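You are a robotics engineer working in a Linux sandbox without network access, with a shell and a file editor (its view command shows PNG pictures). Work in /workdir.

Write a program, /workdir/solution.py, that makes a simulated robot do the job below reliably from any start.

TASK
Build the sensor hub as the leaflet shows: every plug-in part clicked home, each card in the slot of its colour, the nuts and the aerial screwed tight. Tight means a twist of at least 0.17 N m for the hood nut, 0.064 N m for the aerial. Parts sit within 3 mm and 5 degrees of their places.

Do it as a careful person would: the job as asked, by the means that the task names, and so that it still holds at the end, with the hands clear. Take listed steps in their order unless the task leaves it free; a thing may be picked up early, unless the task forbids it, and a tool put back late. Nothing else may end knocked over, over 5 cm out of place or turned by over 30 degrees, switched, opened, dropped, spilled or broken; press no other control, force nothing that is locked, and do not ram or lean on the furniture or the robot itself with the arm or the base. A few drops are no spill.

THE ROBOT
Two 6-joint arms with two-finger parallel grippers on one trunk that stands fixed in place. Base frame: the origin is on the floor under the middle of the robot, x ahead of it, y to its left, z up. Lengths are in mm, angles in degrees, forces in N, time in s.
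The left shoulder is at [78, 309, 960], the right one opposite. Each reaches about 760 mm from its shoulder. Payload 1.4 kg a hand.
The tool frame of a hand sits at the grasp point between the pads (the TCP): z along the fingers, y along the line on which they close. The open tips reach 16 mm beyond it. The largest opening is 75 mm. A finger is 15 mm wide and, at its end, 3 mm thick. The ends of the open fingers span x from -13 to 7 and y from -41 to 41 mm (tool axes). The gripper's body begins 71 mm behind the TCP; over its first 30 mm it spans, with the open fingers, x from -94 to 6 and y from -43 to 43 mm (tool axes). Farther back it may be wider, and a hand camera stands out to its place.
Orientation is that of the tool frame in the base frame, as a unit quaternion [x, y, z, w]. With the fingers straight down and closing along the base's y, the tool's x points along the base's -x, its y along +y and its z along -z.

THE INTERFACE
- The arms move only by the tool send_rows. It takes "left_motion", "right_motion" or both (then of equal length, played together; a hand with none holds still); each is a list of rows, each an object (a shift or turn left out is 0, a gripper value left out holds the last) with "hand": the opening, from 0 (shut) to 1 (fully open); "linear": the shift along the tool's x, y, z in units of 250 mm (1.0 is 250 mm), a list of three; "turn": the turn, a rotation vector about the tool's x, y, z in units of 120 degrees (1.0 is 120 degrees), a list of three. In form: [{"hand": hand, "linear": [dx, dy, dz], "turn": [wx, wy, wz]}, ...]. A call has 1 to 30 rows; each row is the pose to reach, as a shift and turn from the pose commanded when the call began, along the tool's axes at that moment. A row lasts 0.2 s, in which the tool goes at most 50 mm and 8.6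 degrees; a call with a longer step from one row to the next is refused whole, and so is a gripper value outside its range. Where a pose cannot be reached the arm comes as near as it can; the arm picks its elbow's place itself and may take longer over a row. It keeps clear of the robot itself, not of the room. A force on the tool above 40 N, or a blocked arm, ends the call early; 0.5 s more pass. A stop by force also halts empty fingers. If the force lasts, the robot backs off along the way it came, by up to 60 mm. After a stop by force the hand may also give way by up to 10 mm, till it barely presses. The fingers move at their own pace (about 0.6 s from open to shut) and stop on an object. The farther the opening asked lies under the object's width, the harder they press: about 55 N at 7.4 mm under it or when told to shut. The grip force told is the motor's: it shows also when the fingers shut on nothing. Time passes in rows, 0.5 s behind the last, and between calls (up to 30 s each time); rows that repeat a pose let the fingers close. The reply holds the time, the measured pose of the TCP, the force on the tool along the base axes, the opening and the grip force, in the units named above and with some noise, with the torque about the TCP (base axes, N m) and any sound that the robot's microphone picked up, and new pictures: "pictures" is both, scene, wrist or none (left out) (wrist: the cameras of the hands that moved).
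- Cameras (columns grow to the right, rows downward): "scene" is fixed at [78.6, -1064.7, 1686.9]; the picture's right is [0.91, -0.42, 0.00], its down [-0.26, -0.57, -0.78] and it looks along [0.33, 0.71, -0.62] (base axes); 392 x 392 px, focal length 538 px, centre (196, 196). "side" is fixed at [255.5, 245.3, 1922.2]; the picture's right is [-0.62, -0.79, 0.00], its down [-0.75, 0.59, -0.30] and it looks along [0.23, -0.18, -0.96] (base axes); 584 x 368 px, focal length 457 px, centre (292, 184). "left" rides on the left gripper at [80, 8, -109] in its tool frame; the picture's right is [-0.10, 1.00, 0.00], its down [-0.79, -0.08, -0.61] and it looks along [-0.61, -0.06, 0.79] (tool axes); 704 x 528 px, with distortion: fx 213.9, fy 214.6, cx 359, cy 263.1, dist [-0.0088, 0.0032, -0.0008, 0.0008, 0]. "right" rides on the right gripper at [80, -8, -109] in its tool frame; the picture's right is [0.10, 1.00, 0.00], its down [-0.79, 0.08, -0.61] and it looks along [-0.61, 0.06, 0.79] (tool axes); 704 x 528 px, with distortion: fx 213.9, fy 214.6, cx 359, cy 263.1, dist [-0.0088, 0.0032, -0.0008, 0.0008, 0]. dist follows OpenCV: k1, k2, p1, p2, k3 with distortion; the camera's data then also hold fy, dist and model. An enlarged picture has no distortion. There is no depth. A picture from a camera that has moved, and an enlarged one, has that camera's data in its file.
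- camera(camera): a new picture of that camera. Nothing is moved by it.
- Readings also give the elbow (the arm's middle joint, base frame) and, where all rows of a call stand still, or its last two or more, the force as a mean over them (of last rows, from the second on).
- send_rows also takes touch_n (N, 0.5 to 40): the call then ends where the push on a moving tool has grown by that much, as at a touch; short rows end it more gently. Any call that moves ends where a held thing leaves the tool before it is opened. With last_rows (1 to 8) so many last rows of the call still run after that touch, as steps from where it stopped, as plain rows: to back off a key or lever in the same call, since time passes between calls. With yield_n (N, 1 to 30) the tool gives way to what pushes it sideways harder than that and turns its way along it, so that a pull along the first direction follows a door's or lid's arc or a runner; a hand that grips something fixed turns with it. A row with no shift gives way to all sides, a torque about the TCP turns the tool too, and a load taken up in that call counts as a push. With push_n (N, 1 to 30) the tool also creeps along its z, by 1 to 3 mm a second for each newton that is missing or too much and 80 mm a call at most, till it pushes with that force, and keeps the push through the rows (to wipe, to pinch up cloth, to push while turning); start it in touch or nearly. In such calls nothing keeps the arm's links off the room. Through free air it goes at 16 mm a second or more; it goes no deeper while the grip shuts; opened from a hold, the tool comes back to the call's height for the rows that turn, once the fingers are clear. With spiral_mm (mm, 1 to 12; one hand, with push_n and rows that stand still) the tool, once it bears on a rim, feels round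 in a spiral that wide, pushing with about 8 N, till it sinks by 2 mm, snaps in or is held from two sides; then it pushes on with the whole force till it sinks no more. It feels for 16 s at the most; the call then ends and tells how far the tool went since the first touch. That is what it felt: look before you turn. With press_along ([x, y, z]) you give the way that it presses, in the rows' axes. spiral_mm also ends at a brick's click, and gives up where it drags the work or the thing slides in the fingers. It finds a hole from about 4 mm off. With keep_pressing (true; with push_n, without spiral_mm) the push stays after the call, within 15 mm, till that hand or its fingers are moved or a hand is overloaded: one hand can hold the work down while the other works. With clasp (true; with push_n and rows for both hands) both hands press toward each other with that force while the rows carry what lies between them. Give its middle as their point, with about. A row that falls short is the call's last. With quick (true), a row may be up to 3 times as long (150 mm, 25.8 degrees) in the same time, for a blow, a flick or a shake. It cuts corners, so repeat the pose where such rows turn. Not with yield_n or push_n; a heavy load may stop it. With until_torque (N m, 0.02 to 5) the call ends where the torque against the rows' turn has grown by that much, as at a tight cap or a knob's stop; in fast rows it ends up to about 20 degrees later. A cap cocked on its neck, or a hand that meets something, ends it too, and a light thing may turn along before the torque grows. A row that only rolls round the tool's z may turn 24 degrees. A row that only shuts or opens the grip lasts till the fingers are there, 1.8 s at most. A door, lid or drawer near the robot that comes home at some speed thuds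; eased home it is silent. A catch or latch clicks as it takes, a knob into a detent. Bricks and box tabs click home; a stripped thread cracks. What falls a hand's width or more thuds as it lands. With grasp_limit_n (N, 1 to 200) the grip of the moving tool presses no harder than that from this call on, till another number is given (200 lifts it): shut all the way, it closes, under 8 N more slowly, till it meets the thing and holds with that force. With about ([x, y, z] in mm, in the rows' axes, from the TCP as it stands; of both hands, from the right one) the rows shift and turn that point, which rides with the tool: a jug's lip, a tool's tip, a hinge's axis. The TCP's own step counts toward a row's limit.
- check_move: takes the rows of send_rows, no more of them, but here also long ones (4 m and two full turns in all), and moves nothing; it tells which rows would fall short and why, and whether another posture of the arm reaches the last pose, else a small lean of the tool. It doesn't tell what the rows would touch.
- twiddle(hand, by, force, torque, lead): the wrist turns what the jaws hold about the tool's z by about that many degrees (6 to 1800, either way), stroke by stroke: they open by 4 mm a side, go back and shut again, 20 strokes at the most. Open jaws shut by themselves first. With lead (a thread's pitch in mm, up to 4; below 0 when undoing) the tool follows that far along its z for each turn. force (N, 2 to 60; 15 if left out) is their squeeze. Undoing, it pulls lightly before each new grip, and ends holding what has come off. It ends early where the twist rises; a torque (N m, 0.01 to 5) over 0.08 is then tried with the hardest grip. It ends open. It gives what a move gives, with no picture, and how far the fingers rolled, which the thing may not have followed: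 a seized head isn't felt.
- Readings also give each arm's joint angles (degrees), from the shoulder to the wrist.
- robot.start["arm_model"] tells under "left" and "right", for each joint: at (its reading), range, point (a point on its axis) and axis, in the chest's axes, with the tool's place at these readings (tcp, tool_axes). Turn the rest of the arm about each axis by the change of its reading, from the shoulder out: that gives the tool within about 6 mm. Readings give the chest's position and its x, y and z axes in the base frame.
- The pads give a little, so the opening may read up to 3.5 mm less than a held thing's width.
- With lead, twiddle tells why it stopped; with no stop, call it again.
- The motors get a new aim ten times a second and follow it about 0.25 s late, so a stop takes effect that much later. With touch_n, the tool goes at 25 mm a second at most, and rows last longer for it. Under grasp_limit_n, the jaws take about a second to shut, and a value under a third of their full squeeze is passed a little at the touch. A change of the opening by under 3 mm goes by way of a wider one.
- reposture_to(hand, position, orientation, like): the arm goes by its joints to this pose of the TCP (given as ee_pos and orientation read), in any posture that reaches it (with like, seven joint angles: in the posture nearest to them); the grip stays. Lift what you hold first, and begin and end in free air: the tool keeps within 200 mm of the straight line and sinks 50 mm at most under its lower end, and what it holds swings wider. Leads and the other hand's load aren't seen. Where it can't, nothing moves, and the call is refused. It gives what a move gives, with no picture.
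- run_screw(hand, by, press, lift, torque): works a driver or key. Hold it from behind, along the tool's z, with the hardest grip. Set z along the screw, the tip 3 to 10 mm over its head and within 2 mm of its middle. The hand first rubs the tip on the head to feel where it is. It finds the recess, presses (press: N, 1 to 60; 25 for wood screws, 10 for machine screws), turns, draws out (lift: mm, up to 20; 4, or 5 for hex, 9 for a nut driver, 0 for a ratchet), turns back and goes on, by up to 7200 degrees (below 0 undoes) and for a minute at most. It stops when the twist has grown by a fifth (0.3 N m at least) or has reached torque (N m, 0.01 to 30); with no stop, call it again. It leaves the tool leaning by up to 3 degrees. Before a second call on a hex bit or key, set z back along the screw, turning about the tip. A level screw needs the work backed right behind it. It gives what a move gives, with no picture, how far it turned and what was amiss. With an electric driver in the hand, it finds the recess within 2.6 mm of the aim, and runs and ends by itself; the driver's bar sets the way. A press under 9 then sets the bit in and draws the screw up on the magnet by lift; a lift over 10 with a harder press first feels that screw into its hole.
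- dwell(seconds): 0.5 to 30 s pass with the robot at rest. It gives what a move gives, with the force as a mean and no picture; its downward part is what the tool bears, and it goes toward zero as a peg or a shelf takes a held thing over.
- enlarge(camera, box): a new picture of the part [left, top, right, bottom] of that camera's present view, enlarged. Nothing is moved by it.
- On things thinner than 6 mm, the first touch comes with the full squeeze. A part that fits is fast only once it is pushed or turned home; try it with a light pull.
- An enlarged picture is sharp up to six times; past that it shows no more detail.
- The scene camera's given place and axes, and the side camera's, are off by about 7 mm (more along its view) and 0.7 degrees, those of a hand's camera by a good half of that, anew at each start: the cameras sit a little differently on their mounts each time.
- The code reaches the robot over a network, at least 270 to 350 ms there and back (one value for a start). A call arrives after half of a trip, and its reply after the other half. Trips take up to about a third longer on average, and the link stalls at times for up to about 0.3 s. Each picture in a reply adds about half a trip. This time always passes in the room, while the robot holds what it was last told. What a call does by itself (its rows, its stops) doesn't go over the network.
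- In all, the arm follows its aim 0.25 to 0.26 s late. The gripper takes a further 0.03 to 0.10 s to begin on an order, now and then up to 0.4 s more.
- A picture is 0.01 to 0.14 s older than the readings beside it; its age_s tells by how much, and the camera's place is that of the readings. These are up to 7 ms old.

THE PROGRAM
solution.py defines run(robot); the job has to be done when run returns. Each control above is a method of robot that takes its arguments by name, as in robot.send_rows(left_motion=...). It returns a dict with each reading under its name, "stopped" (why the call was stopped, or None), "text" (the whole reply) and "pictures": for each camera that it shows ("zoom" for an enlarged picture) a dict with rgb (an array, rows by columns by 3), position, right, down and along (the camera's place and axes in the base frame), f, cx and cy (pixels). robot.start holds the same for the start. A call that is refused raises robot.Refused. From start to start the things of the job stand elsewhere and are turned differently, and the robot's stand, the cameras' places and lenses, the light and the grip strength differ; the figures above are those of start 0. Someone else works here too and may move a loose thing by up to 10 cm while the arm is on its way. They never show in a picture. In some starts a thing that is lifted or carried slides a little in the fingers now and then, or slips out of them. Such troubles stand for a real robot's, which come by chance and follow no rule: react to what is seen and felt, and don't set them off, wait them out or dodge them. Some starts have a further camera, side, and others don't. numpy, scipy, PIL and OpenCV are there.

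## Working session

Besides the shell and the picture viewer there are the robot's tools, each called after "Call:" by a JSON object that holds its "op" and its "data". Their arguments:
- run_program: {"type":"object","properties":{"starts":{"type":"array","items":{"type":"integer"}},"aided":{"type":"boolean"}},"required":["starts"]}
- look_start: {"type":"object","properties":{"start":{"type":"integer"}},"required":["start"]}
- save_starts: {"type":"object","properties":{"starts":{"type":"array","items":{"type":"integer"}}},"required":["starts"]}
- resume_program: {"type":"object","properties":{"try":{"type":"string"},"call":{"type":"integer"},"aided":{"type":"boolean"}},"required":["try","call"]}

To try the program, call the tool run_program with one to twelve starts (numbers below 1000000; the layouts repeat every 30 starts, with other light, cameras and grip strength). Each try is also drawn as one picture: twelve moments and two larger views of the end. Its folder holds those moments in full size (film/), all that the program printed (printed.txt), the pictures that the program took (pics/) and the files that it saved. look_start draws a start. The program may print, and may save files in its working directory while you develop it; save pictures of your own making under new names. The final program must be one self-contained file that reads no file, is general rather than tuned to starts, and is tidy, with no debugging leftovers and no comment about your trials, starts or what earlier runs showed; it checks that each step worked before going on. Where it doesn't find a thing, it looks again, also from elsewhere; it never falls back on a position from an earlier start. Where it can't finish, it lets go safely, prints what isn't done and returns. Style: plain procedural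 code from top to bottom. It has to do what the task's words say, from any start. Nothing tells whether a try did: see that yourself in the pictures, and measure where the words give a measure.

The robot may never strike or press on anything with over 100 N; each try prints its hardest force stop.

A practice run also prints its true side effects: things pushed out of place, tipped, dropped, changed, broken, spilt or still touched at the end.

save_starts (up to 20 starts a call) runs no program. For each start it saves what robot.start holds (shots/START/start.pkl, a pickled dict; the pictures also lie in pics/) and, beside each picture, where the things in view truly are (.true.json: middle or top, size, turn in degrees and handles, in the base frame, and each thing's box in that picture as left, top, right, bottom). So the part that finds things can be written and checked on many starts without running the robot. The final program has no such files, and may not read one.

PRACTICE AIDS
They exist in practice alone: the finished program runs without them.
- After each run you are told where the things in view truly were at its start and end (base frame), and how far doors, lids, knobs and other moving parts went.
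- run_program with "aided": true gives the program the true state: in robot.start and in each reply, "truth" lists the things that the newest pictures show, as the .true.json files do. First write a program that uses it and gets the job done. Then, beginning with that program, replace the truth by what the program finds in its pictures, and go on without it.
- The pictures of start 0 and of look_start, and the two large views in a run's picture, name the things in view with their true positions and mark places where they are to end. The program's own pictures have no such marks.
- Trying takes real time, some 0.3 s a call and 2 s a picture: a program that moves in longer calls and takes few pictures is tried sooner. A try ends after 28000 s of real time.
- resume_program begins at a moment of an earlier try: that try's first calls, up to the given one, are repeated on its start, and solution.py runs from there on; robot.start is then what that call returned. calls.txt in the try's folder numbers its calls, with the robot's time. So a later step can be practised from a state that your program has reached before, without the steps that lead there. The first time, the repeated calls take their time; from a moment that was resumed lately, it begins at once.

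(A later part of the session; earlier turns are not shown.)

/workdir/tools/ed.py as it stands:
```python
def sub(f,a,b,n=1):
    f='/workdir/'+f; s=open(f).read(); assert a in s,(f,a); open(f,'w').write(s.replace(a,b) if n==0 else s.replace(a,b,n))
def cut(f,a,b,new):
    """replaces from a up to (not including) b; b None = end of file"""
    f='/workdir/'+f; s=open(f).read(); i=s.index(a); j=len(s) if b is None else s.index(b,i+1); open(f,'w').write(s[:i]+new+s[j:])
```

```bash
cd /workdir; ls; ls src dev ana tools; wc -l src/*.py; cat /tmp/e1.py | wc
```

```text
__pycache__
ana
b.sh
bgmock.sh
dev
m.sh
pics
runs
shots
solution.py
src
start0
tools
v
ana:
aer.py
aer2.py
aer3.py
body.py
cal1.py
cal16.pkl
cal2.py
cal3.py
cal4.pkl
cal4.py
cal5.py
cal7.pkl
cal8.pkl
crops.py
drydbg.py
faces.py
far.py
find1.py
find2.py
flex.py
fr.py
fr2.py
fr3.py
fr4.py
fric.py
fric2.py
hood1.py
ins.py
m1.py
maps.py
mock.py
parts1.pkl
parts1.py
parts2.py
pushes.py
reach.py
rec1.py
replay.py
slot.py
why.py

dev:
d_vision_old.py
dbg.py
e1.py
e2.py
e3.py
e4.py
e5.py
e6.py
lib0.py
params.py
t1.py
t10.py
t11.py
t2.py
t3.py
t4.py
t5.py
t6.py
t7.py
t8.py
t9.py

src:
a_geo.py
b_arm.py
c_models.py
d_vision.py
e_state.py
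f_move.py
g_look.py
h_plan.py
i_find.py
j_grasps.py
k_handle.py
l_drag.py
m_build.py
n_main.py

tools:
ed.py
ev.py
hv.py
jl.py
lg.sh
mont.py
off.py
ov.py
qa.py
raw.py
rv.py
sc.sh
short.py
steps.py
tq.py
    91 src/a_geo.py
    50 src/b_arm.py
   154 src/c_models.py
   177 src/d_vision.py
   145 src/e_state.py
   161 src/f_move.py
    64 src/g_look.py
   135 src/h_plan.py
   337 src/i_find.py
   222 src/j_grasps.py
   218 src/k_handle.py
   121 src/l_drag.py
   245 src/m_build.py
    31 src/n_main.py
  2151 total
    272    1819   15074
```

```bash
cd /workdir; cat /tmp/e1.py
```

```text
exec(open('/workdir/tools/ed.py').read())
sub('e_state','''the hand that holds it, the chassis once it is home, or else the room."""
    return tool_pose(thing['hand']) if thing['hand'] else own_pose(the('chassis')) if thing['home'] else np.eye(4)''',
'''the hand that holds it, the thing on which it is home, or else the room."""
    return tool_pose(thing['hand']) if thing['hand'] else pose_of(thing['home']) if thing['home'] else np.eye(4)''')
sub('e_state',"def set_pose(thing, pose, slack, hand=None, home=False):","def set_pose(thing, pose, slack, hand=None, home=None):")
sub('e_state',"'hand': None, 'home': False,","'hand': None, 'home': None,")
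sub('e_state',"[the('chassis')['slots']] * thing['home'])","[the('chassis')['slots']] * bool(thing['home']))")
sub('i_find',"hand=None, home=False)","hand=None, home=None)")
sub('h_plan','''    return np.concatenate([np.zeros((0, 3))] + [apply(pose_of(thing), SKINS[thing['kind']]) for thing in known(*skipped) if not thing['hand']])''',
'''    resting = [thing for thing in known(*skipped) if not thing['hand'] and not (thing['home'] and thing['home']['hand'])]
    return np.concatenate([np.zeros((0, 3))] + [apply(pose_of(thing), SKINS[thing['kind']]) for thing in resting])''')
sub('h_plan','''    cost = sum(np.maximum(0, excess) ** 2 for excess in ((12 - spare) / 8, (np.abs(elbow - 105) - 40) / 30, (185 - rear) / 25, (q[..., 0] - 56) / 8))
''','''    excesses = (12 - spare) / 8, (np.abs(elbow - 105) - 40) / 30, (52 - elbow) / 9, (185 - rear) / 25, (q[..., 0] - 56) / 8
    cost = sum(np.maximum(0, excess) ** 2 for excess in excesses)
''')
sub('h_plan','''def approach_cost(hand, poses):
    """What it costs to bring the tool down to poses from above."""
    return np.maximum(reach_cost(hand, poses), reach_cost(hand, raised(poses, 20)))''',
'''def approach_cost(hand, poses, height=20):
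    """What it costs to bring the tool down to poses from a height above them."""
    return np.maximum(reach_cost(hand, poses), reach_cost(hand, raised(poses, height)))''')
sub('j_grasps',"'fuse': (0, 0, 26, 10, 0, 18, 10), 'flex': (0, 0, 24, 12, 0, 12, 6.8),\n         'terminal': (0, 0, 22, 14, 0, 18, 10),","'fuse': (0, 0, 26, 10, 0, 18, 11), 'flex': (0, 0, 24, 12, 0, 12, 7.2),\n         'terminal': (0, 0, 22, 14, 0, 18, 11),")
sub('j_grasps',"SCREWED = ('nut', 'aerial')\n","SCREWED = ('nut', 'aerial')\n# From how high a part has to come straight down to its place.\nHEADROOM = {kind: 80 if kind == 'hood' else 70 if kind == 'board' else 45 if kind in CARDS else 20 for kind in HOLDS}\n")
sub('j_grasps',"'done': False} for kind","'done': False, 'failed': []} for kind")
sub('j_grasps',"reach = vec(*[approach_cost(hand, tool) for hand in HANDS])","reach = vec(*[approach_cost(hand, tool, HEADROOM[job['kind']]) for hand in HANDS])")
sub('j_grasps','''        costs += (12 / (ways + 0.01)) ** 2 - 1
''','''        costs += (12 / (ways + 0.01)) ** 2 - 1
    costs += setbacks(job['failed'], grasps)
''')
sub('j_grasps','''def fitting_costs(job, grasps):''','''def setbacks(failures, grasps):
    """For each hand and grasp, a cost for the times that one like it has failed."""
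    costs, poses = np.zeros((2, len(grasps))), np.array([each['pose'] for each in grasps])
    for hand, failed in failures:
        costs[HANDS.index(hand)] += 2 * (np.linalg.norm(twist(inv(failed) @ poses)[:, 3:], axis=1) < 15)
    return costs


def fitting_costs(job, grasps):''')
sub('j_grasps','''            for hand, failed in thing['failed']:
                costs[HANDS.index(hand), i] += 2 * (norm(rotvec(inv(failed) @ each['pose'])) < 15)
    return costs''','''    return costs + setbacks(thing['failed'], grasps)''')
sub('k_handle','''def pick(hand, thing, hold):''','''def feel_bench(hand, pose):
    """If there is room, goes on from a pose till the open fingers touch the bench, which tells how high the tool truly is."""
    tips = np.array([(x, side * ARMS[hand]['width'] / 2, 16) for x in (-7, 6) for side in (-1, 1)])
    points = apply(pose, tips)
    lowest, drop = np.argmin(points[:, 2]), points[:, 2].min() - TABLE
    if drop > 16 or not WORLD['bench'][cells_of(points)].all() or clearance(gripper(ARMS[hand]['width']), raised(pose, -drop), obstacles(), 3) < 2:
        return False
    if bear(hand, raised(pose, -drop - 5), points[lowest], 0.5):
        tip, rates = linearised(lambda: tool_pose(hand) @ shift(*tips[lowest]), SLOTS[hand])
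        correct(tip[2:3, :3] @ rates[:3], vec(TABLE - 0.7 - tip[2, 3]), np.full((1, 1), 0.8 ** 2), 12)
    return True


def pick(hand, thing, hold):''')
sub('k_handle','''    settle(hand, tool(4 * edgewise), 1.5, 3)
    if edgewise:
        bear(''','''    if not edgewise:
        feel_bench(hand, tool(0))
    settle(hand, tool(4 * edgewise), 1.5, 3)
    if edgewise and (hemmed or not feel_bench(hand, tool(0))):
        bear(''')
sub('k_handle','''        plans = []
        for thing in sorted((thing for thing in known() if thing['kind'] == job['kind'] and not thing['home']),
                            key=lambda thing: len(thing['failed'])):
            plans.append((*plan(thing, job), thing))
        cost, hand, hold, spot, thing = min(plans, key=first)
''','''        loose = [thing for thing in known() if thing['kind'] == job['kind'] and not thing['home']]
        in_place = [thing for thing in loose if norm((pose_of(thing) - goal_of(job))[:3, 3]) < 20]
        cost, hand, hold, spot, thing = min(((*plan(thing, job), thing) for thing in in_place or loose), key=first)
''')
sub('m_build','''def goal_of(job):
    return pose_of(the(job['base'])) @ job['pose']


''','')
sub('j_grasps','''def on_chassis(job):''','''def goal_of(job):
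    return pose_of(the(job['base'])) @ job['pose']


def on_chassis(job):''')
sub('m_build','''    loosen(the('chassis'), (0.3, 0.3, 0, 0, 0, 0.1))
    travel(''','''    if min(leeway(joints_for(hand, tool(height))) for height in (0, HEADROOM[kind])) < -1:
        return []
    loosen(the('chassis'), (0.3, 0.3, 0, 0, 0, 0.1))
    travel(''')
sub('m_build','''        settle(hand, tool(height), 2, 2, goal_of(job)[:3, 3])
''','''        settle(hand, tool(height), 2, 2, goal_of(job)[:3, 3])
        if miss_of(hand, tool(height), pose_of(thing)[:3, 3])[0] > 10:
            return []
''')
sub('m_build',"Gives the hands that watch, or none if it is gone.","Gives the hands that watch, or none if that fails.")
sub('m_build','''*[righted] * 6]
    sideways, down = np.interp(range(25), (0, 7, 19, 23), (0.8, TUCK['side'], TUCK['side'], 0)), np.interp(range(25), (12, 21), (TUCK['down'], 7))
''','''*[righted] * 11]
    sideways, down = np.interp(range(30), (0, 7, 19, 22), (0.8, 3, 3, 0)), np.interp(range(30), (12, 20, 25, 28), (3, 7, 7, 1))
''')
sub('m_build',"TUCK = {'offset': 3.5, 'angle': 7, 'side': 3, 'down': 3}\n","# How far a plug leans when it is set into its socket, and how far it is then drawn back from the socket's corner.\nLEAN = 7\nSETBACK = 3.5\n")
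s=open('/workdir/src/m_build.py').read().replace("TUCK['offset']","SETBACK").replace("TUCK['angle']","LEAN").replace("TUCK['down'] - 1","2"); open('/workdir/src/m_build.py','w').write(s)
cut('m_build','def has_entered(','def clicked(','''def is_in_place(job, thing):
    """Whether a part is past the rim of what guides it; a large one has to be down in its place."""
    kind, (rim, past) = job['kind'], RIMS[job['kind']]
    points = CORNERS[kind] * (1, 1, 0) * (kind in BIG)
    off = apply(inv(goal_of(job)) @ pose_of(thing), points) - points
    height, aside = off[:, 2].max(), np.linalg.norm(off[:, :2], axis=1).max()
    return height < past and aside < 2 + min(rim - height, 7) / 2


def has_entered(hands, job, thing):
    loosen(thing, (1, 1, 2, 1, 1, 1) if job['kind'] in BIG else (0.3, 0.3, 0.4, 0.5, 0.5, 0.5))
    return (look_at_job(hands, job, thing) or job['kind'] not in BIG) and is_in_place(job, thing)


''')
cut('m_build','def push_home(','def twist_of(','''def grip_anew(hand):
    """Lets a part settle in its socket and takes it again a little higher up. Tells whether the fingers have it."""
    arm, thing = ARMS[hand], ARMS[hand]['held']
    pose = pose_of(thing)
    play({hand: [resting(hand)] * 3}, arm['width'] + 6)
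    slide(hand, raised(tool_pose(hand), 2 + (pose @ arm['hold']['pose'] - tool_pose(hand))[2, 3]), pace=6)
    grip(hand, 0)
    set_pose(thing, pose, (1, 1, 1.5, 3, 3, 1), hand)
    return abs(arm['width'] + 1 - arm['hold']['width']) < 3


def push_home(hand, job, tool, since):
    """Bears down on a plug-in part, harder each time, till it has clicked.

    While the board lies loose, one that is all the way down counts without a click: a pull would lift the board."""
    thing, give = ARMS[hand]['held'], -yielding(hand, goal_of(job)[:3, 3])[:, 2]
    for force in (18, 24, 29):
        if force > 18 and not clicked(since) and height_over(job, thing) < min(RIMS[job['kind']][0] - 1.5, 8) and not grip_anew(hand):
            let_go(hand)
            break
        if not clicked(since):
            rest = resting(hand, joints_for(hand, tool(0)))
            play({hand: [rest + give * part for part in [*np.linspace(6, force, 7), force, force, *np.linspace(force, 2, 5)]]})
    return clicked(since) or (not the('hood')['home'] and height_over(job, thing) < 2)


''')
cut('m_build','def screw_home(','def prepare(','''def stays_on(hand):
    """Pulls lightly at the held part. Tells whether its thread holds it."""
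    here = tool_pose(hand)
    play({hand: leading(hand, [joints_for(hand, raised(here, 8))], 4)})
    rise = (tool_pose(hand) - here)[2, 3]
    play({hand: [resting(hand)] * 2})
    return rise < 4.5


def screw_home(hand, job):
    """Turns a nut or the aerial down its thread stroke by stroke, till two slow tries have met the twist that it needs."""
    thing, (squeeze, wanted), point = ARMS[hand]['held'], TIGHT[job['kind']], goal_of(job)[:3, 3]
    angles, hold, width = turning_range(hand, job), inv(own_pose(thing)), ARMS[hand]['width']
    if len(angles) < 13:
        return False

    def stroke(height, sweep, step=20):
        return [joints_for(hand, goal_of(job) @ upright(0, 0, height, angles[0] - angle) @ hold) for angle in np.linspace(0, sweep, int(sweep / step) + 2)]

    def pressing(path, pace):
        aims = leading(hand, path, pace)
        return {hand: aims[:1] + list(aims[1:] - 1.5 * yielding(hand, point)[:, 2])}

    def resists():
        for q in stroke(height, 55, 8)[1:]:
            if not play(pressing([q], 18)) or twist_of(hand) > wanted:
                return ARMS[hand]['synced']
        return False
    park(OTHER[hand])
    height, sweep, stiff, tight, turned = height_over(job, thing), np.ptp(angles), False, 0, 0
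    for _ in range(2 * int(3000 / sweep) + 6):
        grip(hand, 0, grasp_limit_n=squeeze)
        if abs(ARMS[hand]['width'] - width) > 4:
            grip(hand, width + 10, grasp_limit_n=200)
            let_go(hand)
            lose(thing)
            return False
        if stiff:
            stiff = resists()
            tight += stiff
        else:
            stiff = not play(pressing(stroke(height, sweep)[1:], 130), quick=True, until_torque=wanted) or twist_of(hand) > wanted
            if not turned and not stays_on(hand):
                grip(hand, 0, grasp_limit_n=200)
                return False
            turned += sweep
        if tight == 2 or turned > 4000:
            break
        grip(hand, width + 26)
        height, back = 1.5, (angles[0] - yaw_of(inv(goal_of(job)) @ pose_of(thing)) + 30) % 360 - 30
        follow(hand, stroke(9, max(back, 0))[::-1], 130, quick=True)
        settle(hand, tool_pose(hand, stroke(height, 0)[0]), 1.5, 3)
    grip(hand, width + 10, grasp_limit_n=200)
    if not tight:
        print(f"The {job['kind']} turns on and on, and may not be tight.")
    return True


def set_home(job, thing):
    kind, turned = job['kind'], yaw_of(inv(goal_of(job)) @ pose_of(thing))
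    slack = (0.5, 0.5, 0.3, 0.1, 0.1, 0.2) if kind in BIG else (0.3, 0.3, 0.5, 1, 1, 1)
    set_pose(thing, goal_of(job) @ turn(0, 0, turned - wrap(turned, SYMMETRY.get(kind, 360))), slack, home=the(job['base']))
    job['done'] = True


def fit_in(hand, job):
    """Puts the held part in its place, and lets go of it once it is home."""
    thing, kind, way = ARMS[hand]['held'], job['kind'], way_round(hand, job)

    def tool(height, lean=np.eye(4)):
        return goal_of(job) @ shift(0, 0, height) @ lean @ way @ inv(own_pose(thing))
    job['failed'].append((hand, ARMS[hand]['hold']['pose']))
    hands = line_up(hand, job, tool)
    for number in range(6):
        since = len(WORLD['heard'])
        if number == 1 and hands == [hand]:
            hands = watching(hand, job, tool)
        if not (hands and holding(hand) and look_at_job(hands, job, thing)):
            return
        if kind in SOCKETS:
            corners = roomy_corners(hand, job, tool)
            tuck_in(hand, job, tool, corners[number % len(corners)])
        else:
            lower_in(hand, job, tool)
        if clicked(since) or ((kind not in SCREWED or is_caught(hand, job)) and has_entered(hands, job, thing)):
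            if kind in BIG or (screw_home(hand, job) if kind in SCREWED else push_home(hand, job, tool, since)):
                job['failed'].pop()
                if thing['hand']:
                    let_go(hand)
                return set_home(job, thing)
        if not holding(hand):
            return
        slide(hand, raised(tool_pose(hand), max(4, RIMS[kind][0] + 9 - height_over(job, thing))), pace=12)
        if kind in SCREWED:
            hands = line_up(hand, job, tool) if abs(yaw_of(inv(tool(0)) @ tool_pose(hand))) > 30 else hands


def check_board():
    """Looks from two sides whether the board still sits on its pins, and puts it back if it does not."""
    job, board, seen = JOBS[0], the('board'), False
    if not job['done'] or the('hood')['home']:
        return
    set_pose(board, pose_of(board), (3, 3, 3, 2, 2, 2))
    for hand in HANDS:
        if (view := viewpoint(hand, goal_of(job)[:3, 3], 300)) is not None:
            travel(hand, view, 75)
            loosen(the('chassis'), (2, 2, 0, 0, 0, 1))
            picture = snap(hand, corners_of(the('chassis')), 15)
            seen |= register(picture, the('chassis')) & register(picture, board)
    if seen and is_in_place(job, board):
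        return set_home(job, board)
    job['done'] = False
    do_job(job)


def do_job(job):
    """Fetches a part and fits it, with several tries. The board is checked before it is covered, and after a setback on it."""
    for number in range(5):
        if not job['done'] and (job['kind'] == 'hood' or (number and job['base'] == 'board')):
            check_board()
        hand = fetch(job) if not job['done'] and (job['base'] == 'chassis' or the(job['base'])['home']) else None
        if hand is None:
            break
        fit_in(hand, job)
        set_aside(hand)


''')
sub('n_main','''            if job['base'] == 'chassis' or the(job['base'])['home']:
                attempt(do_job, job)''','''            attempt(do_job, job)''')
```

```bash
cd /workdir; diff -r src /tmp/src025 && echo same; sed -i -E "s/^(sub|cut)\('([a-z]_[a-z]+)'/\1('src\/\2.py'/" /tmp/e1.py; python3 /tmp/e1.py; cat tools/ed.py; diff -rq src /tmp/src025
```

```text
same
def sub(f,a,b,n=1):
    f='/workdir/'+f; s=open(f).read(); assert a in s,(f,a); open(f,'w').write(s.replace(a,b) if n==0 else s.replace(a,b,n))
def cut(f,a,b,new):
    """replaces from a up to (not including) b; b None = end of file"""
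    f='/workdir/'+f; s=open(f).read(); i=s.index(a); j=len(s) if b is None else s.index(b,i+1); open(f,'w').write(s[:i]+new+s[j:])
Files src/e_state.py and /tmp/src025/e_state.py differTraceback (most recent call last):
  File "/tmp/e1.py", line 8, in <module>
    sub('src/e_state.py',"[the('chassis')['slots']] * thing['home'])","[the('chassis')['slots']] * bool(thing['home']))")
    ~~~^^^^^^^^^^^^^^^^^^^^^^^^^^^^^^^^^^^^^^^^^^^^^^^^^^^^^^^^^^^^^^^^^^^^^^^^^^^^^^^^^^^^^^^^^^^^^^^^^^^^^^^^^^^^^^^^^^
  File "<string>", line 2, in sub
AssertionError: ('/workdir/src/e_state.py', "[the('chassis')['slots']] * thing['home'])")
```

```bash
cd /workdir; cat src/a_geo.py src/b_arm.py src/e_state.py src/f_move.py
```

```text
import itertools
import re

import cv2
import numpy as np
from scipy.ndimage import maximum_filter1d
from scipy.spatial import ConvexHull, cKDTree
from scipy.spatial.transform import Rotation

TABLE = 740.0
HANDS = ('left', 'right')
SIDE = {'left': 1, 'right': -1}
OTHER = {'left': 'right', 'right': 'left'}


# ---------------------------------------------------------------- poses

def vec(*values):
    return np.array(values, float)


def first(items):
    return items[0]


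def norm(v):
    return float(np.linalg.norm(v))


def unit(v):
    return v / np.maximum(np.linalg.norm(v, axis=-1, keepdims=True), 1e-9)


def wrap(angle, period=360):
    return (angle + period / 2) % period - period / 2


def shift(x, y, z):
    pose = np.eye(4)
    pose[:3, 3] = x, y, z
    return pose


def turn(x, y, z):
    """The pose of a rotation vector in degrees."""
    pose = np.eye(4)
    pose[:3, :3] = cv2.Rodrigues(np.radians(vec(x, y, z)))[0]
    return pose


def frame(place, axes):
    pose = shift(*place)
    pose[:3, :3] = Rotation.from_matrix(axes).as_matrix()
    return pose


def rotvec(pose):
    return Rotation.from_matrix(pose[..., :3, :3]).as_rotvec(degrees=True)


def twist(pose):
    return np.concatenate([pose[..., :3, 3], rotvec(pose)], -1)


def from_twist(v):
    return shift(*v[:3]) @ turn(*v[3:])


def inv(pose):
    return np.linalg.inv(pose)


def apply(pose, points):
    return points @ pose[:3, :3].T + pose[:3, 3]


def yaw_of(pose):
    return float(np.degrees(np.arctan2(pose[1, 0] - pose[0, 1], pose[0, 0] + pose[1, 1])))


def lean_of(pose):
    return float(np.degrees(np.arccos(np.clip(pose[2, 2], -1, 1))))


def upright(x, y, z, yaw):
    return shift(x, y, z) @ turn(0, 0, yaw)


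def pointing(yaw, tilt=0.0):
    """Fingers down, leaning by tilt so that they point toward the heading yaw."""
    return turn(0, 0, yaw) @ turn(0, 180 - tilt, 0)


# ---------------------------------------------------------------- kinematics

LOWEST = vec(-148, -88, 30, -88, 2, -118)
HIGHEST = vec(173, 118, 175, 88, 178, 118)
STIFFNESS = vec(80, 80, 80, 20, 10, 10)


def shoulder(hand):
    return shift(60, 300 * SIDE[hand], 960)


def chain(hand, q):
    """The tool's pose seen from the shoulder."""
    s = SIDE[hand]
    return (turn(0, 0, -s * q[0]) @ shift(20, 0, 0) @ turn(0, q[1], 0) @ shift(0, 0, 264)
            @ turn(0, q[2] - 90, 0) @ shift(245, 0, 60) @ turn(0, q[3], 0) @ shift(74, 0, 0)
            @ turn(0, 0, s * (q[4] - 90)) @ turn(-s * q[5], 0, 0) @ turn(0, 90, 0) @ shift(44, 0, 166.3))


def unchain(hand, pose):
    """The joint angles for tool poses seen from the shoulder. Out of reach, the elbow comes out straight."""
    x, y, z, place = (pose[..., :3, i] for i in range(4))
    wrist = place - 166.3 * z - 44 * x
    heading = np.arctan2(wrist[..., 1], wrist[..., 0])
    ahead = np.stack([np.cos(heading), np.sin(heading), 0 * heading], -1)
    aside = np.stack([-np.sin(heading), np.cos(heading), 0 * heading], -1)
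    swing = np.arcsin(np.clip((z * aside).sum(-1), -1, 1))
    pitch = np.arctan2(-z[..., 2], (z * ahead).sum(-1))
    roll = np.arctan2((x * aside).sum(-1), (y * aside).sum(-1))
    out = (wrist * ahead).sum(-1) - 20 - 74 * np.cos(pitch)
    up = wrist[..., 2] + 74 * np.sin(pitch)
    upper, fore = 264, np.hypot(245, 60)
    bend = np.arccos(np.clip((out ** 2 + up ** 2 - upper ** 2 - fore ** 2) / (2 * upper * fore), -1, 1))
    lift = np.arctan2(out, up) - np.arctan2(fore * np.sin(bend), upper + fore * np.cos(bend))
    elbow, s = bend + np.arctan2(60, 245), SIDE[hand]
    return np.degrees(np.stack([-s * heading, lift, elbow, pitch - lift - elbow + np.pi / 2,
                                s * swing + np.pi / 2, -s * roll], -1))


def leeway(q):
    return np.minimum(q - LOWEST, HIGHEST - q).min(-1)


def mount(hand):
    """The hand camera's given pose in the tool frame."""
    s = SIDE[hand]
    right, along = vec(-0.0978 * s, 0.9952, 0), vec(-0.6093, -0.0599 * s, 0.7907)
    return frame(vec(80, 8 * s, -109.1), np.stack([right, np.cross(along, right), along], 1))


# ---------------------------------------------------------------- what is known: one Kalman filter for arms and things

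# An arm's errors: of its base, its joints' zeros, its tool, a part that changes as it moves, and its camera's mount.
ARM_SPREAD = vec(6, 6, 7, 0.6, 0.6, 0.6, 0.2, 0.4, 0.8, 2.5, 1.2, 2.5, 2.3, 2.3, 2.3,
                 0.8, 0.8, 0.8, 0.25, 0.25, 0.25, 3, 3, 3, 0.4, 0.4, 0.4)
SLOTS = {'left': np.arange(27), 'right': np.arange(27, 54)}
WORLD = {}
ARMS = {}
THINGS = []


def begin(robot):
    kinds = [kind for kind, count in COUNTS.items() for _ in range(count)]
    THINGS[:] = [{'kind': kind, 'slots': 54 + 6 * i + np.arange(6), 'found': False, 'hand': None, 'home': None, 'failed': []}
                 for i, kind in enumerate(kinds)]
    spread = np.concatenate([ARM_SPREAD, ARM_SPREAD, np.zeros(6 * len(kinds))])
    WORLD.update(robot=robot, state=0 * spread, spread=np.diag(spread ** 2), heard=[], suspects=[], kept=[])
    for hand in HANDS:
        WORLD['state'][SLOTS[hand][2]] = -5
        ARMS[hand] = {'held': None, 'q': np.zeros(6), 'stuck': np.zeros(6), 'synced': False}
    take_readings(robot.start)


def take_readings(reply):
    for hand, arm in ARMS.items():
        if hand + '_ee_pos' in reply:
            q = np.delete(reply[hand + '_joint angles'], 2).astype(float)
            place = apply(shoulder(hand), chain(hand, q)[:3, 3])
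            rates = np.array([apply(shoulder(hand), chain(hand, q + 0.01 * e)[:3, 3]) - place for e in np.eye(6)]) * 100
            q += rates @ np.linalg.solve(rates.T @ rates + 30 * np.eye(3), reply[hand + '_ee_pos'] - place)
            kept, drift = np.exp(-max(0, np.abs(q - arm['q']).max() - 0.3) / 25), SLOTS[hand][15:21]
            WORLD['state'][drift] *= kept
            WORLD['spread'][drift] *= kept
            WORLD['spread'][:, drift] *= kept
            WORLD['spread'][drift, drift] += (1 - kept ** 2) * ARM_SPREAD[15:21] ** 2
            arm.update(q=q, width=reply[hand + '_grip_width'], stuck=arm['stuck'] * (np.abs(q - arm['q']) < 0.05))


def call(name, **arguments):
    reply = getattr(WORLD['robot'], name)(**arguments)
    take_readings(reply)
    WORLD['heard'] += re.findall(r'snap|pop|crack', ' '.join(re.findall(r'heard:.*', reply['text'])))
    if reply['stopped'] or 'out of reach' in reply['text']:
        for arm in ARMS.values():
            arm['synced'] = False
    return reply


def arm_ends(hand):
    error = WORLD['state'][SLOTS[hand]]
    return shoulder(hand) @ from_twist(error[:6]), error[6:12], shift(*error[12:15]) @ from_twist(error[15:21])


def tool_pose(hand, q=None):
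    """Where the tool truly is at the joint readings q, or now."""
    base, zeros, tool = arm_ends(hand)
    return base @ chain(hand, (ARMS[hand]['q'] if q is None else q) + zeros) @ tool


def joints_for(hand, pose):
    base, zeros, tool = arm_ends(hand)
    return unchain(hand, inv(base) @ pose @ inv(tool)) - zeros


def lens(hand):
    error = WORLD['state'][SLOTS[hand]]
    return shift(*error[21:24]) @ mount(hand) @ turn(*error[24:])


def camera_pose(hand, q=None):
    return tool_pose(hand, q) @ lens(hand)


def own_pose(thing):
    """A thing's pose on its carrier."""
    return thing['anchor'] @ from_twist(WORLD['state'][thing['slots']])


def carrier_of(thing):
    """The pose of what a thing moves with: the hand that holds it, the thing on which it is home, or else the room."""
    return tool_pose(thing['hand']) if thing['hand'] else pose_of(thing['home']) if thing['home'] else np.eye(4)


def pose_of(thing):
    return carrier_of(thing) @ own_pose(thing)


def place_of(thing):
    return apply(pose_of(thing), MIDDLES[thing['kind']])


def loosen(thing, slack):
    """Adds doubt to a thing's pose; slack holds shifts and turns along the axes of the room."""
    axes = np.kron(np.eye(2), pose_of(thing)[:3, :3])
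    WORLD['spread'][np.ix_(thing['slots'], thing['slots'])] += axes.T @ np.diag(np.square(slack)) @ axes


def doubt_of(thing):
    """How far off a thing may be on its carrier, in the direction in which that is least known."""
    return np.sqrt(np.linalg.eigvalsh(WORLD['spread'][np.ix_(thing['slots'][:3], thing['slots'][:3])]).max())


def set_pose(thing, pose, slack, hand=None, home=None):
    thing.update(found=True, hand=hand, home=home)
    thing['anchor'] = inv(carrier_of(thing)) @ pose
    WORLD['state'][thing['slots']] = 0
    WORLD['spread'][thing['slots']] = WORLD['spread'][:, thing['slots']] = 0
    loosen(thing, slack)


def things_of(*kinds):
    return [thing for thing in THINGS if thing['kind'] in kinds]


def the(kind):
    return things_of(kind)[0]


def known(*skipped):
    return [thing for thing in THINGS if thing['found'] and not any(thing is other for other in skipped)]


def linearised(function, slots):
    """A pose that depends on the state, and the rates of its twist."""
    pose, rates, state = function(), np.zeros((6, len(WORLD['state']))), WORLD['state']
    for slot in slots:
        state[slot] += 0.01
        rates[:, slot] = twist(inv(pose) @ function()) * 100
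        state[slot] -= 0.01
    return pose, rates


def correct(rates, residual, noise, gate):
    """The filter's update. A measurement far outside what was expected is left out."""
    spread = WORLD['spread']
    inverse = np.linalg.inv(rates @ spread @ rates.T + noise)
    surprise = residual @ inverse @ residual
    if surprise < gate:
        gain = spread @ rates.T @ inverse / max(1, surprise / 25)
        WORLD['state'] += gain @ residual
        spread = spread - gain @ rates @ spread
        WORLD['spread'] = (spread + spread.T) / 2
    return surprise < gate


# ---------------------------------------------------------------- moving the arms

# In degrees of command: each joint's friction, and how unevenly it slips.
FRICTION = vec(0.25, 0.23, 0.46, 0.55, 0.42, 0.42)
JERK = vec(0.09, 0.15, 0.28, 0.26, 0.11, 0.11)
JOINT_SETS = np.array(list(itertools.product((0, 1), repeat=6))[1:])
SHOULDER = np.eye(6)[1]
WEIGHTS = {'board': 1.6, 'hood': 2.6}


def levers(hand, point, q=None):
    """How a point that rides with the tool shifts and turns for a degree of each joint."""
    q = ARMS[hand]['q'] if q is None else q
    local = inv(tool_pose(hand, q)) @ shift(*point)
    return np.array([twist(shift(*-point) @ tool_pose(hand, q + 0.01 * e) @ local) for e in np.eye(6)]) * 100


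def yielding(hand, point, q=None):
    """How far the command has to lead the joints for each newton and newton metre that the tool exerts at a point."""
    return np.degrees(levers(hand, point, q) * np.repeat((0.18 / np.pi, 1), 3) / STIFFNESS[:, None])


def stretch(hand, q):
    """How far out from the shoulder the wrist is, in metres. The shoulder's friction and sag grow with that."""
    return norm(apply(chain(hand, q), vec(-44, 0, -186))[:2]) / 1000


def resting(hand, q=None):
    """The command under which an arm stays at the joint readings q, or where it is, with its load."""
    q, thing = ARMS[hand]['q'] if q is None else q, ARMS[hand]['held']
    aim = q + SHOULDER * (0.13 - 0.55 * stretch(hand, q))
    if thing is not None and thing['kind'] in WEIGHTS:
        aim += WEIGHTS[thing['kind']] * yielding(hand, (tool_pose(hand, q) @ own_pose(thing))[:3, 3], q)[:, 2]
    return aim


def sync(hand):
    """Gives the arm an absolute command, so that the command that later rows start from is known."""
    arm = ARMS[hand]
    arm['aim'] = np.clip(resting(hand), LOWEST + 1, HIGHEST - 1)
    pose, arm['synced'] = shoulder(hand) @ chain(hand, arm['aim']), True
    try:
        call('reposture_to', hand=hand, position=pose[:3, 3].tolist(), like=np.insert(arm['aim'], 2, 0).tolist(),
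             orientation=Rotation.from_matrix(pose[:3, :3]).as_quat().tolist())
    except WORLD['robot'].Refused:
        arm['aim'] = arm['q']


def aim_of(hand):
    if not ARMS[hand]['synced']:
        sync(hand)
    return ARMS[hand]['aim']


def paced(hand, aims, pace):
    """Joint commands, one a row, that pass through the aims at no more than pace (mm a row)."""
    rows = []
    for a, b in zip(aims, aims[1:]):
        poses = np.array([chain(hand, q) for q in np.linspace(a, b, 7)])
        steps = twist(inv(poses[:-1]) @ poses[1:])
        length = 6 * max(np.linalg.norm(steps[:, :3], axis=1).max(), 5.5 * np.linalg.norm(steps[:, 3:], axis=1).max())
        rows += list(np.linspace(a, b, int(length / pace) + 2)[1:])
    return rows


def play(rows, opening=None, **options):
    """Runs each hand's command through its list of joint aims, one a row. Tells whether nothing stopped it."""
    pace = 130 if options.get('quick') else 46
    rows = {hand: paced(hand, [aim_of(hand), *np.clip(aims, LOWEST - 1, HIGHEST + 1)], pace) for hand, aims in rows.items()}
    count = max(map(len, rows.values()))
    for begun in range(0, count, 30):
        motions = {}
        for hand, aims in rows.items():
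            part = [aims[min(i, len(aims) - 1)] for i in range(begun, min(count, begun + 30))]
            steps = twist(inv(chain(hand, ARMS[hand]['aim'])) @ np.array([chain(hand, q) for q in part]))
            motions[hand + '_motion'] = [{'linear': (s[:3] / 250).tolist(), 'turn': (s[3:] / 120).tolist()} for s in steps]
            if opening is not None:
                motions[hand + '_motion'][0]['hand'] = float(np.clip(opening / 75, 0, 1))
            ARMS[hand]['aim'] = part[-1]
        call('send_rows', **motions, **options)
        if not all(ARMS[hand]['synced'] for hand in rows):
            return False
    return True


def leading(hand, path, pace):
    """Joint commands for a path of joint readings. They first take up each joint's friction, and then lead it by that."""
    arm = ARMS[hand]
    aim_of(hand)
    steps = np.diff([arm['q'], *path], axis=0)
    ways = np.sign(steps) * (np.abs(steps) > 0.02)
    friction = FRICTION + SHOULDER * 1.55 * stretch(hand, path[-1])
    leads = resting(hand, path[-1]) - path[-1] + ways * (friction + np.maximum(0, ways * arm['stuck']))
    arm['stuck'] = np.clip(arm['stuck'] + 0.15 * ways[-1], -0.5, 0.5)
    return [arm['q'] + leads[0]] + paced(hand, [arm['q'] + leads[0], *(path + leads)], pace)


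def follow(hand, path, pace=42, **options):
    """Takes a hand along a path of joint readings through free air. Tells whether it got there."""
    arm = ARMS[hand]
    play({hand: leading(hand, path, pace)}, **options)
    arm['synced'] &= np.abs(arm['aim'] - resting(hand)).max() < 5
    return arm['synced']


def line(hand, *poses, step=25):
    """Joint readings along straight lines from the tool's present pose through the poses."""
    path, here = [], tool_pose(hand)
    for pose in poses:
        change = twist(inv(here) @ pose)
        count = int(max(norm(change[:3]), 4 * norm(change[3:])) / step) + 1
        path += [joints_for(hand, here @ from_twist(change * (i + 1) / count)) for i in range(count)]
        here = pose
    return path


def slide(hand, *poses, pace=25, **options):
    return follow(hand, line(hand, *poses), pace, **options)


def miss_of(hand, pose, point):
    """How far off the pose the tool is: sideways at the point, in height, and in angle."""
    error = tool_pose(hand) @ inv(pose)
    off = apply(error, point) - point
    return norm(off[:2]), off[2], norm(rotvec(error))


def settle(hand, pose, within, tries, point=None, above=0.0, size=30):
    """Brings the tool close to a pose nearby, or to that far above it on the shoulder's arc, by as few joints as will do.

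    The miss is reckoned at a point of a thing of that size, and counts less along the arc."""
    miss = np.inf
    for _ in range(tries):
        rates = levers(hand, pose[:3, 3] if point is None else point)
        change = joints_for(hand, pose) - ARMS[hand]['q'] + SHOULDER * above / rates[1, 2]
        rates[:, :2] -= np.outer(rates[:, 2], np.clip(rates[1, :2] / rates[1, 2], -1, 1))
        rates *= 1, 1, 0.4, 0.3 + size / 250, 0.3 + size / 250, size / 57
        before, miss = miss, norm(change @ rates)
        if miss < within or miss > max(4, 0.85 * before):
            break
        if miss > 7:
            slide(hand, tool_pose(hand, ARMS[hand]['q'] + change), pace=15)
            continue
        steps = np.array([change @ rates @ np.linalg.pinv(rates * used[:, None]) for used in JOINT_SETS])
        misses = (((steps - change) @ rates) ** 2).sum(1) + JOINT_SETS @ (JERK ** 2 * (rates ** 2).sum(1))
        follow(hand, [ARMS[hand]['q'] + steps[np.argmin(misses)]], 6)


def bear(hand, pose, point, force, arc=0.0):
    """Goes down to a pose and bears on whatever holds the tool back with up to that force.

    It goes the first bit of the way by the shoulder alone, whose arc is truer than a line of all joints."""
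    q, rates = ARMS[hand]['q'], levers(hand, point)
    aims = leading(hand, [q - SHOULDER * arc / rates[1, 2]] * (arc > 0) + [joints_for(hand, pose)], 4)
    return play({hand: aims + paced(hand, [aims[-1], aims[-1] - force * yielding(hand, point)[:, 2]], 5)})


def grip(hand, opening, **options):
    return call('send_rows', **{hand + '_motion': [{'hand': float(np.clip(opening / 75, 0, 1))}]}, **options)
```

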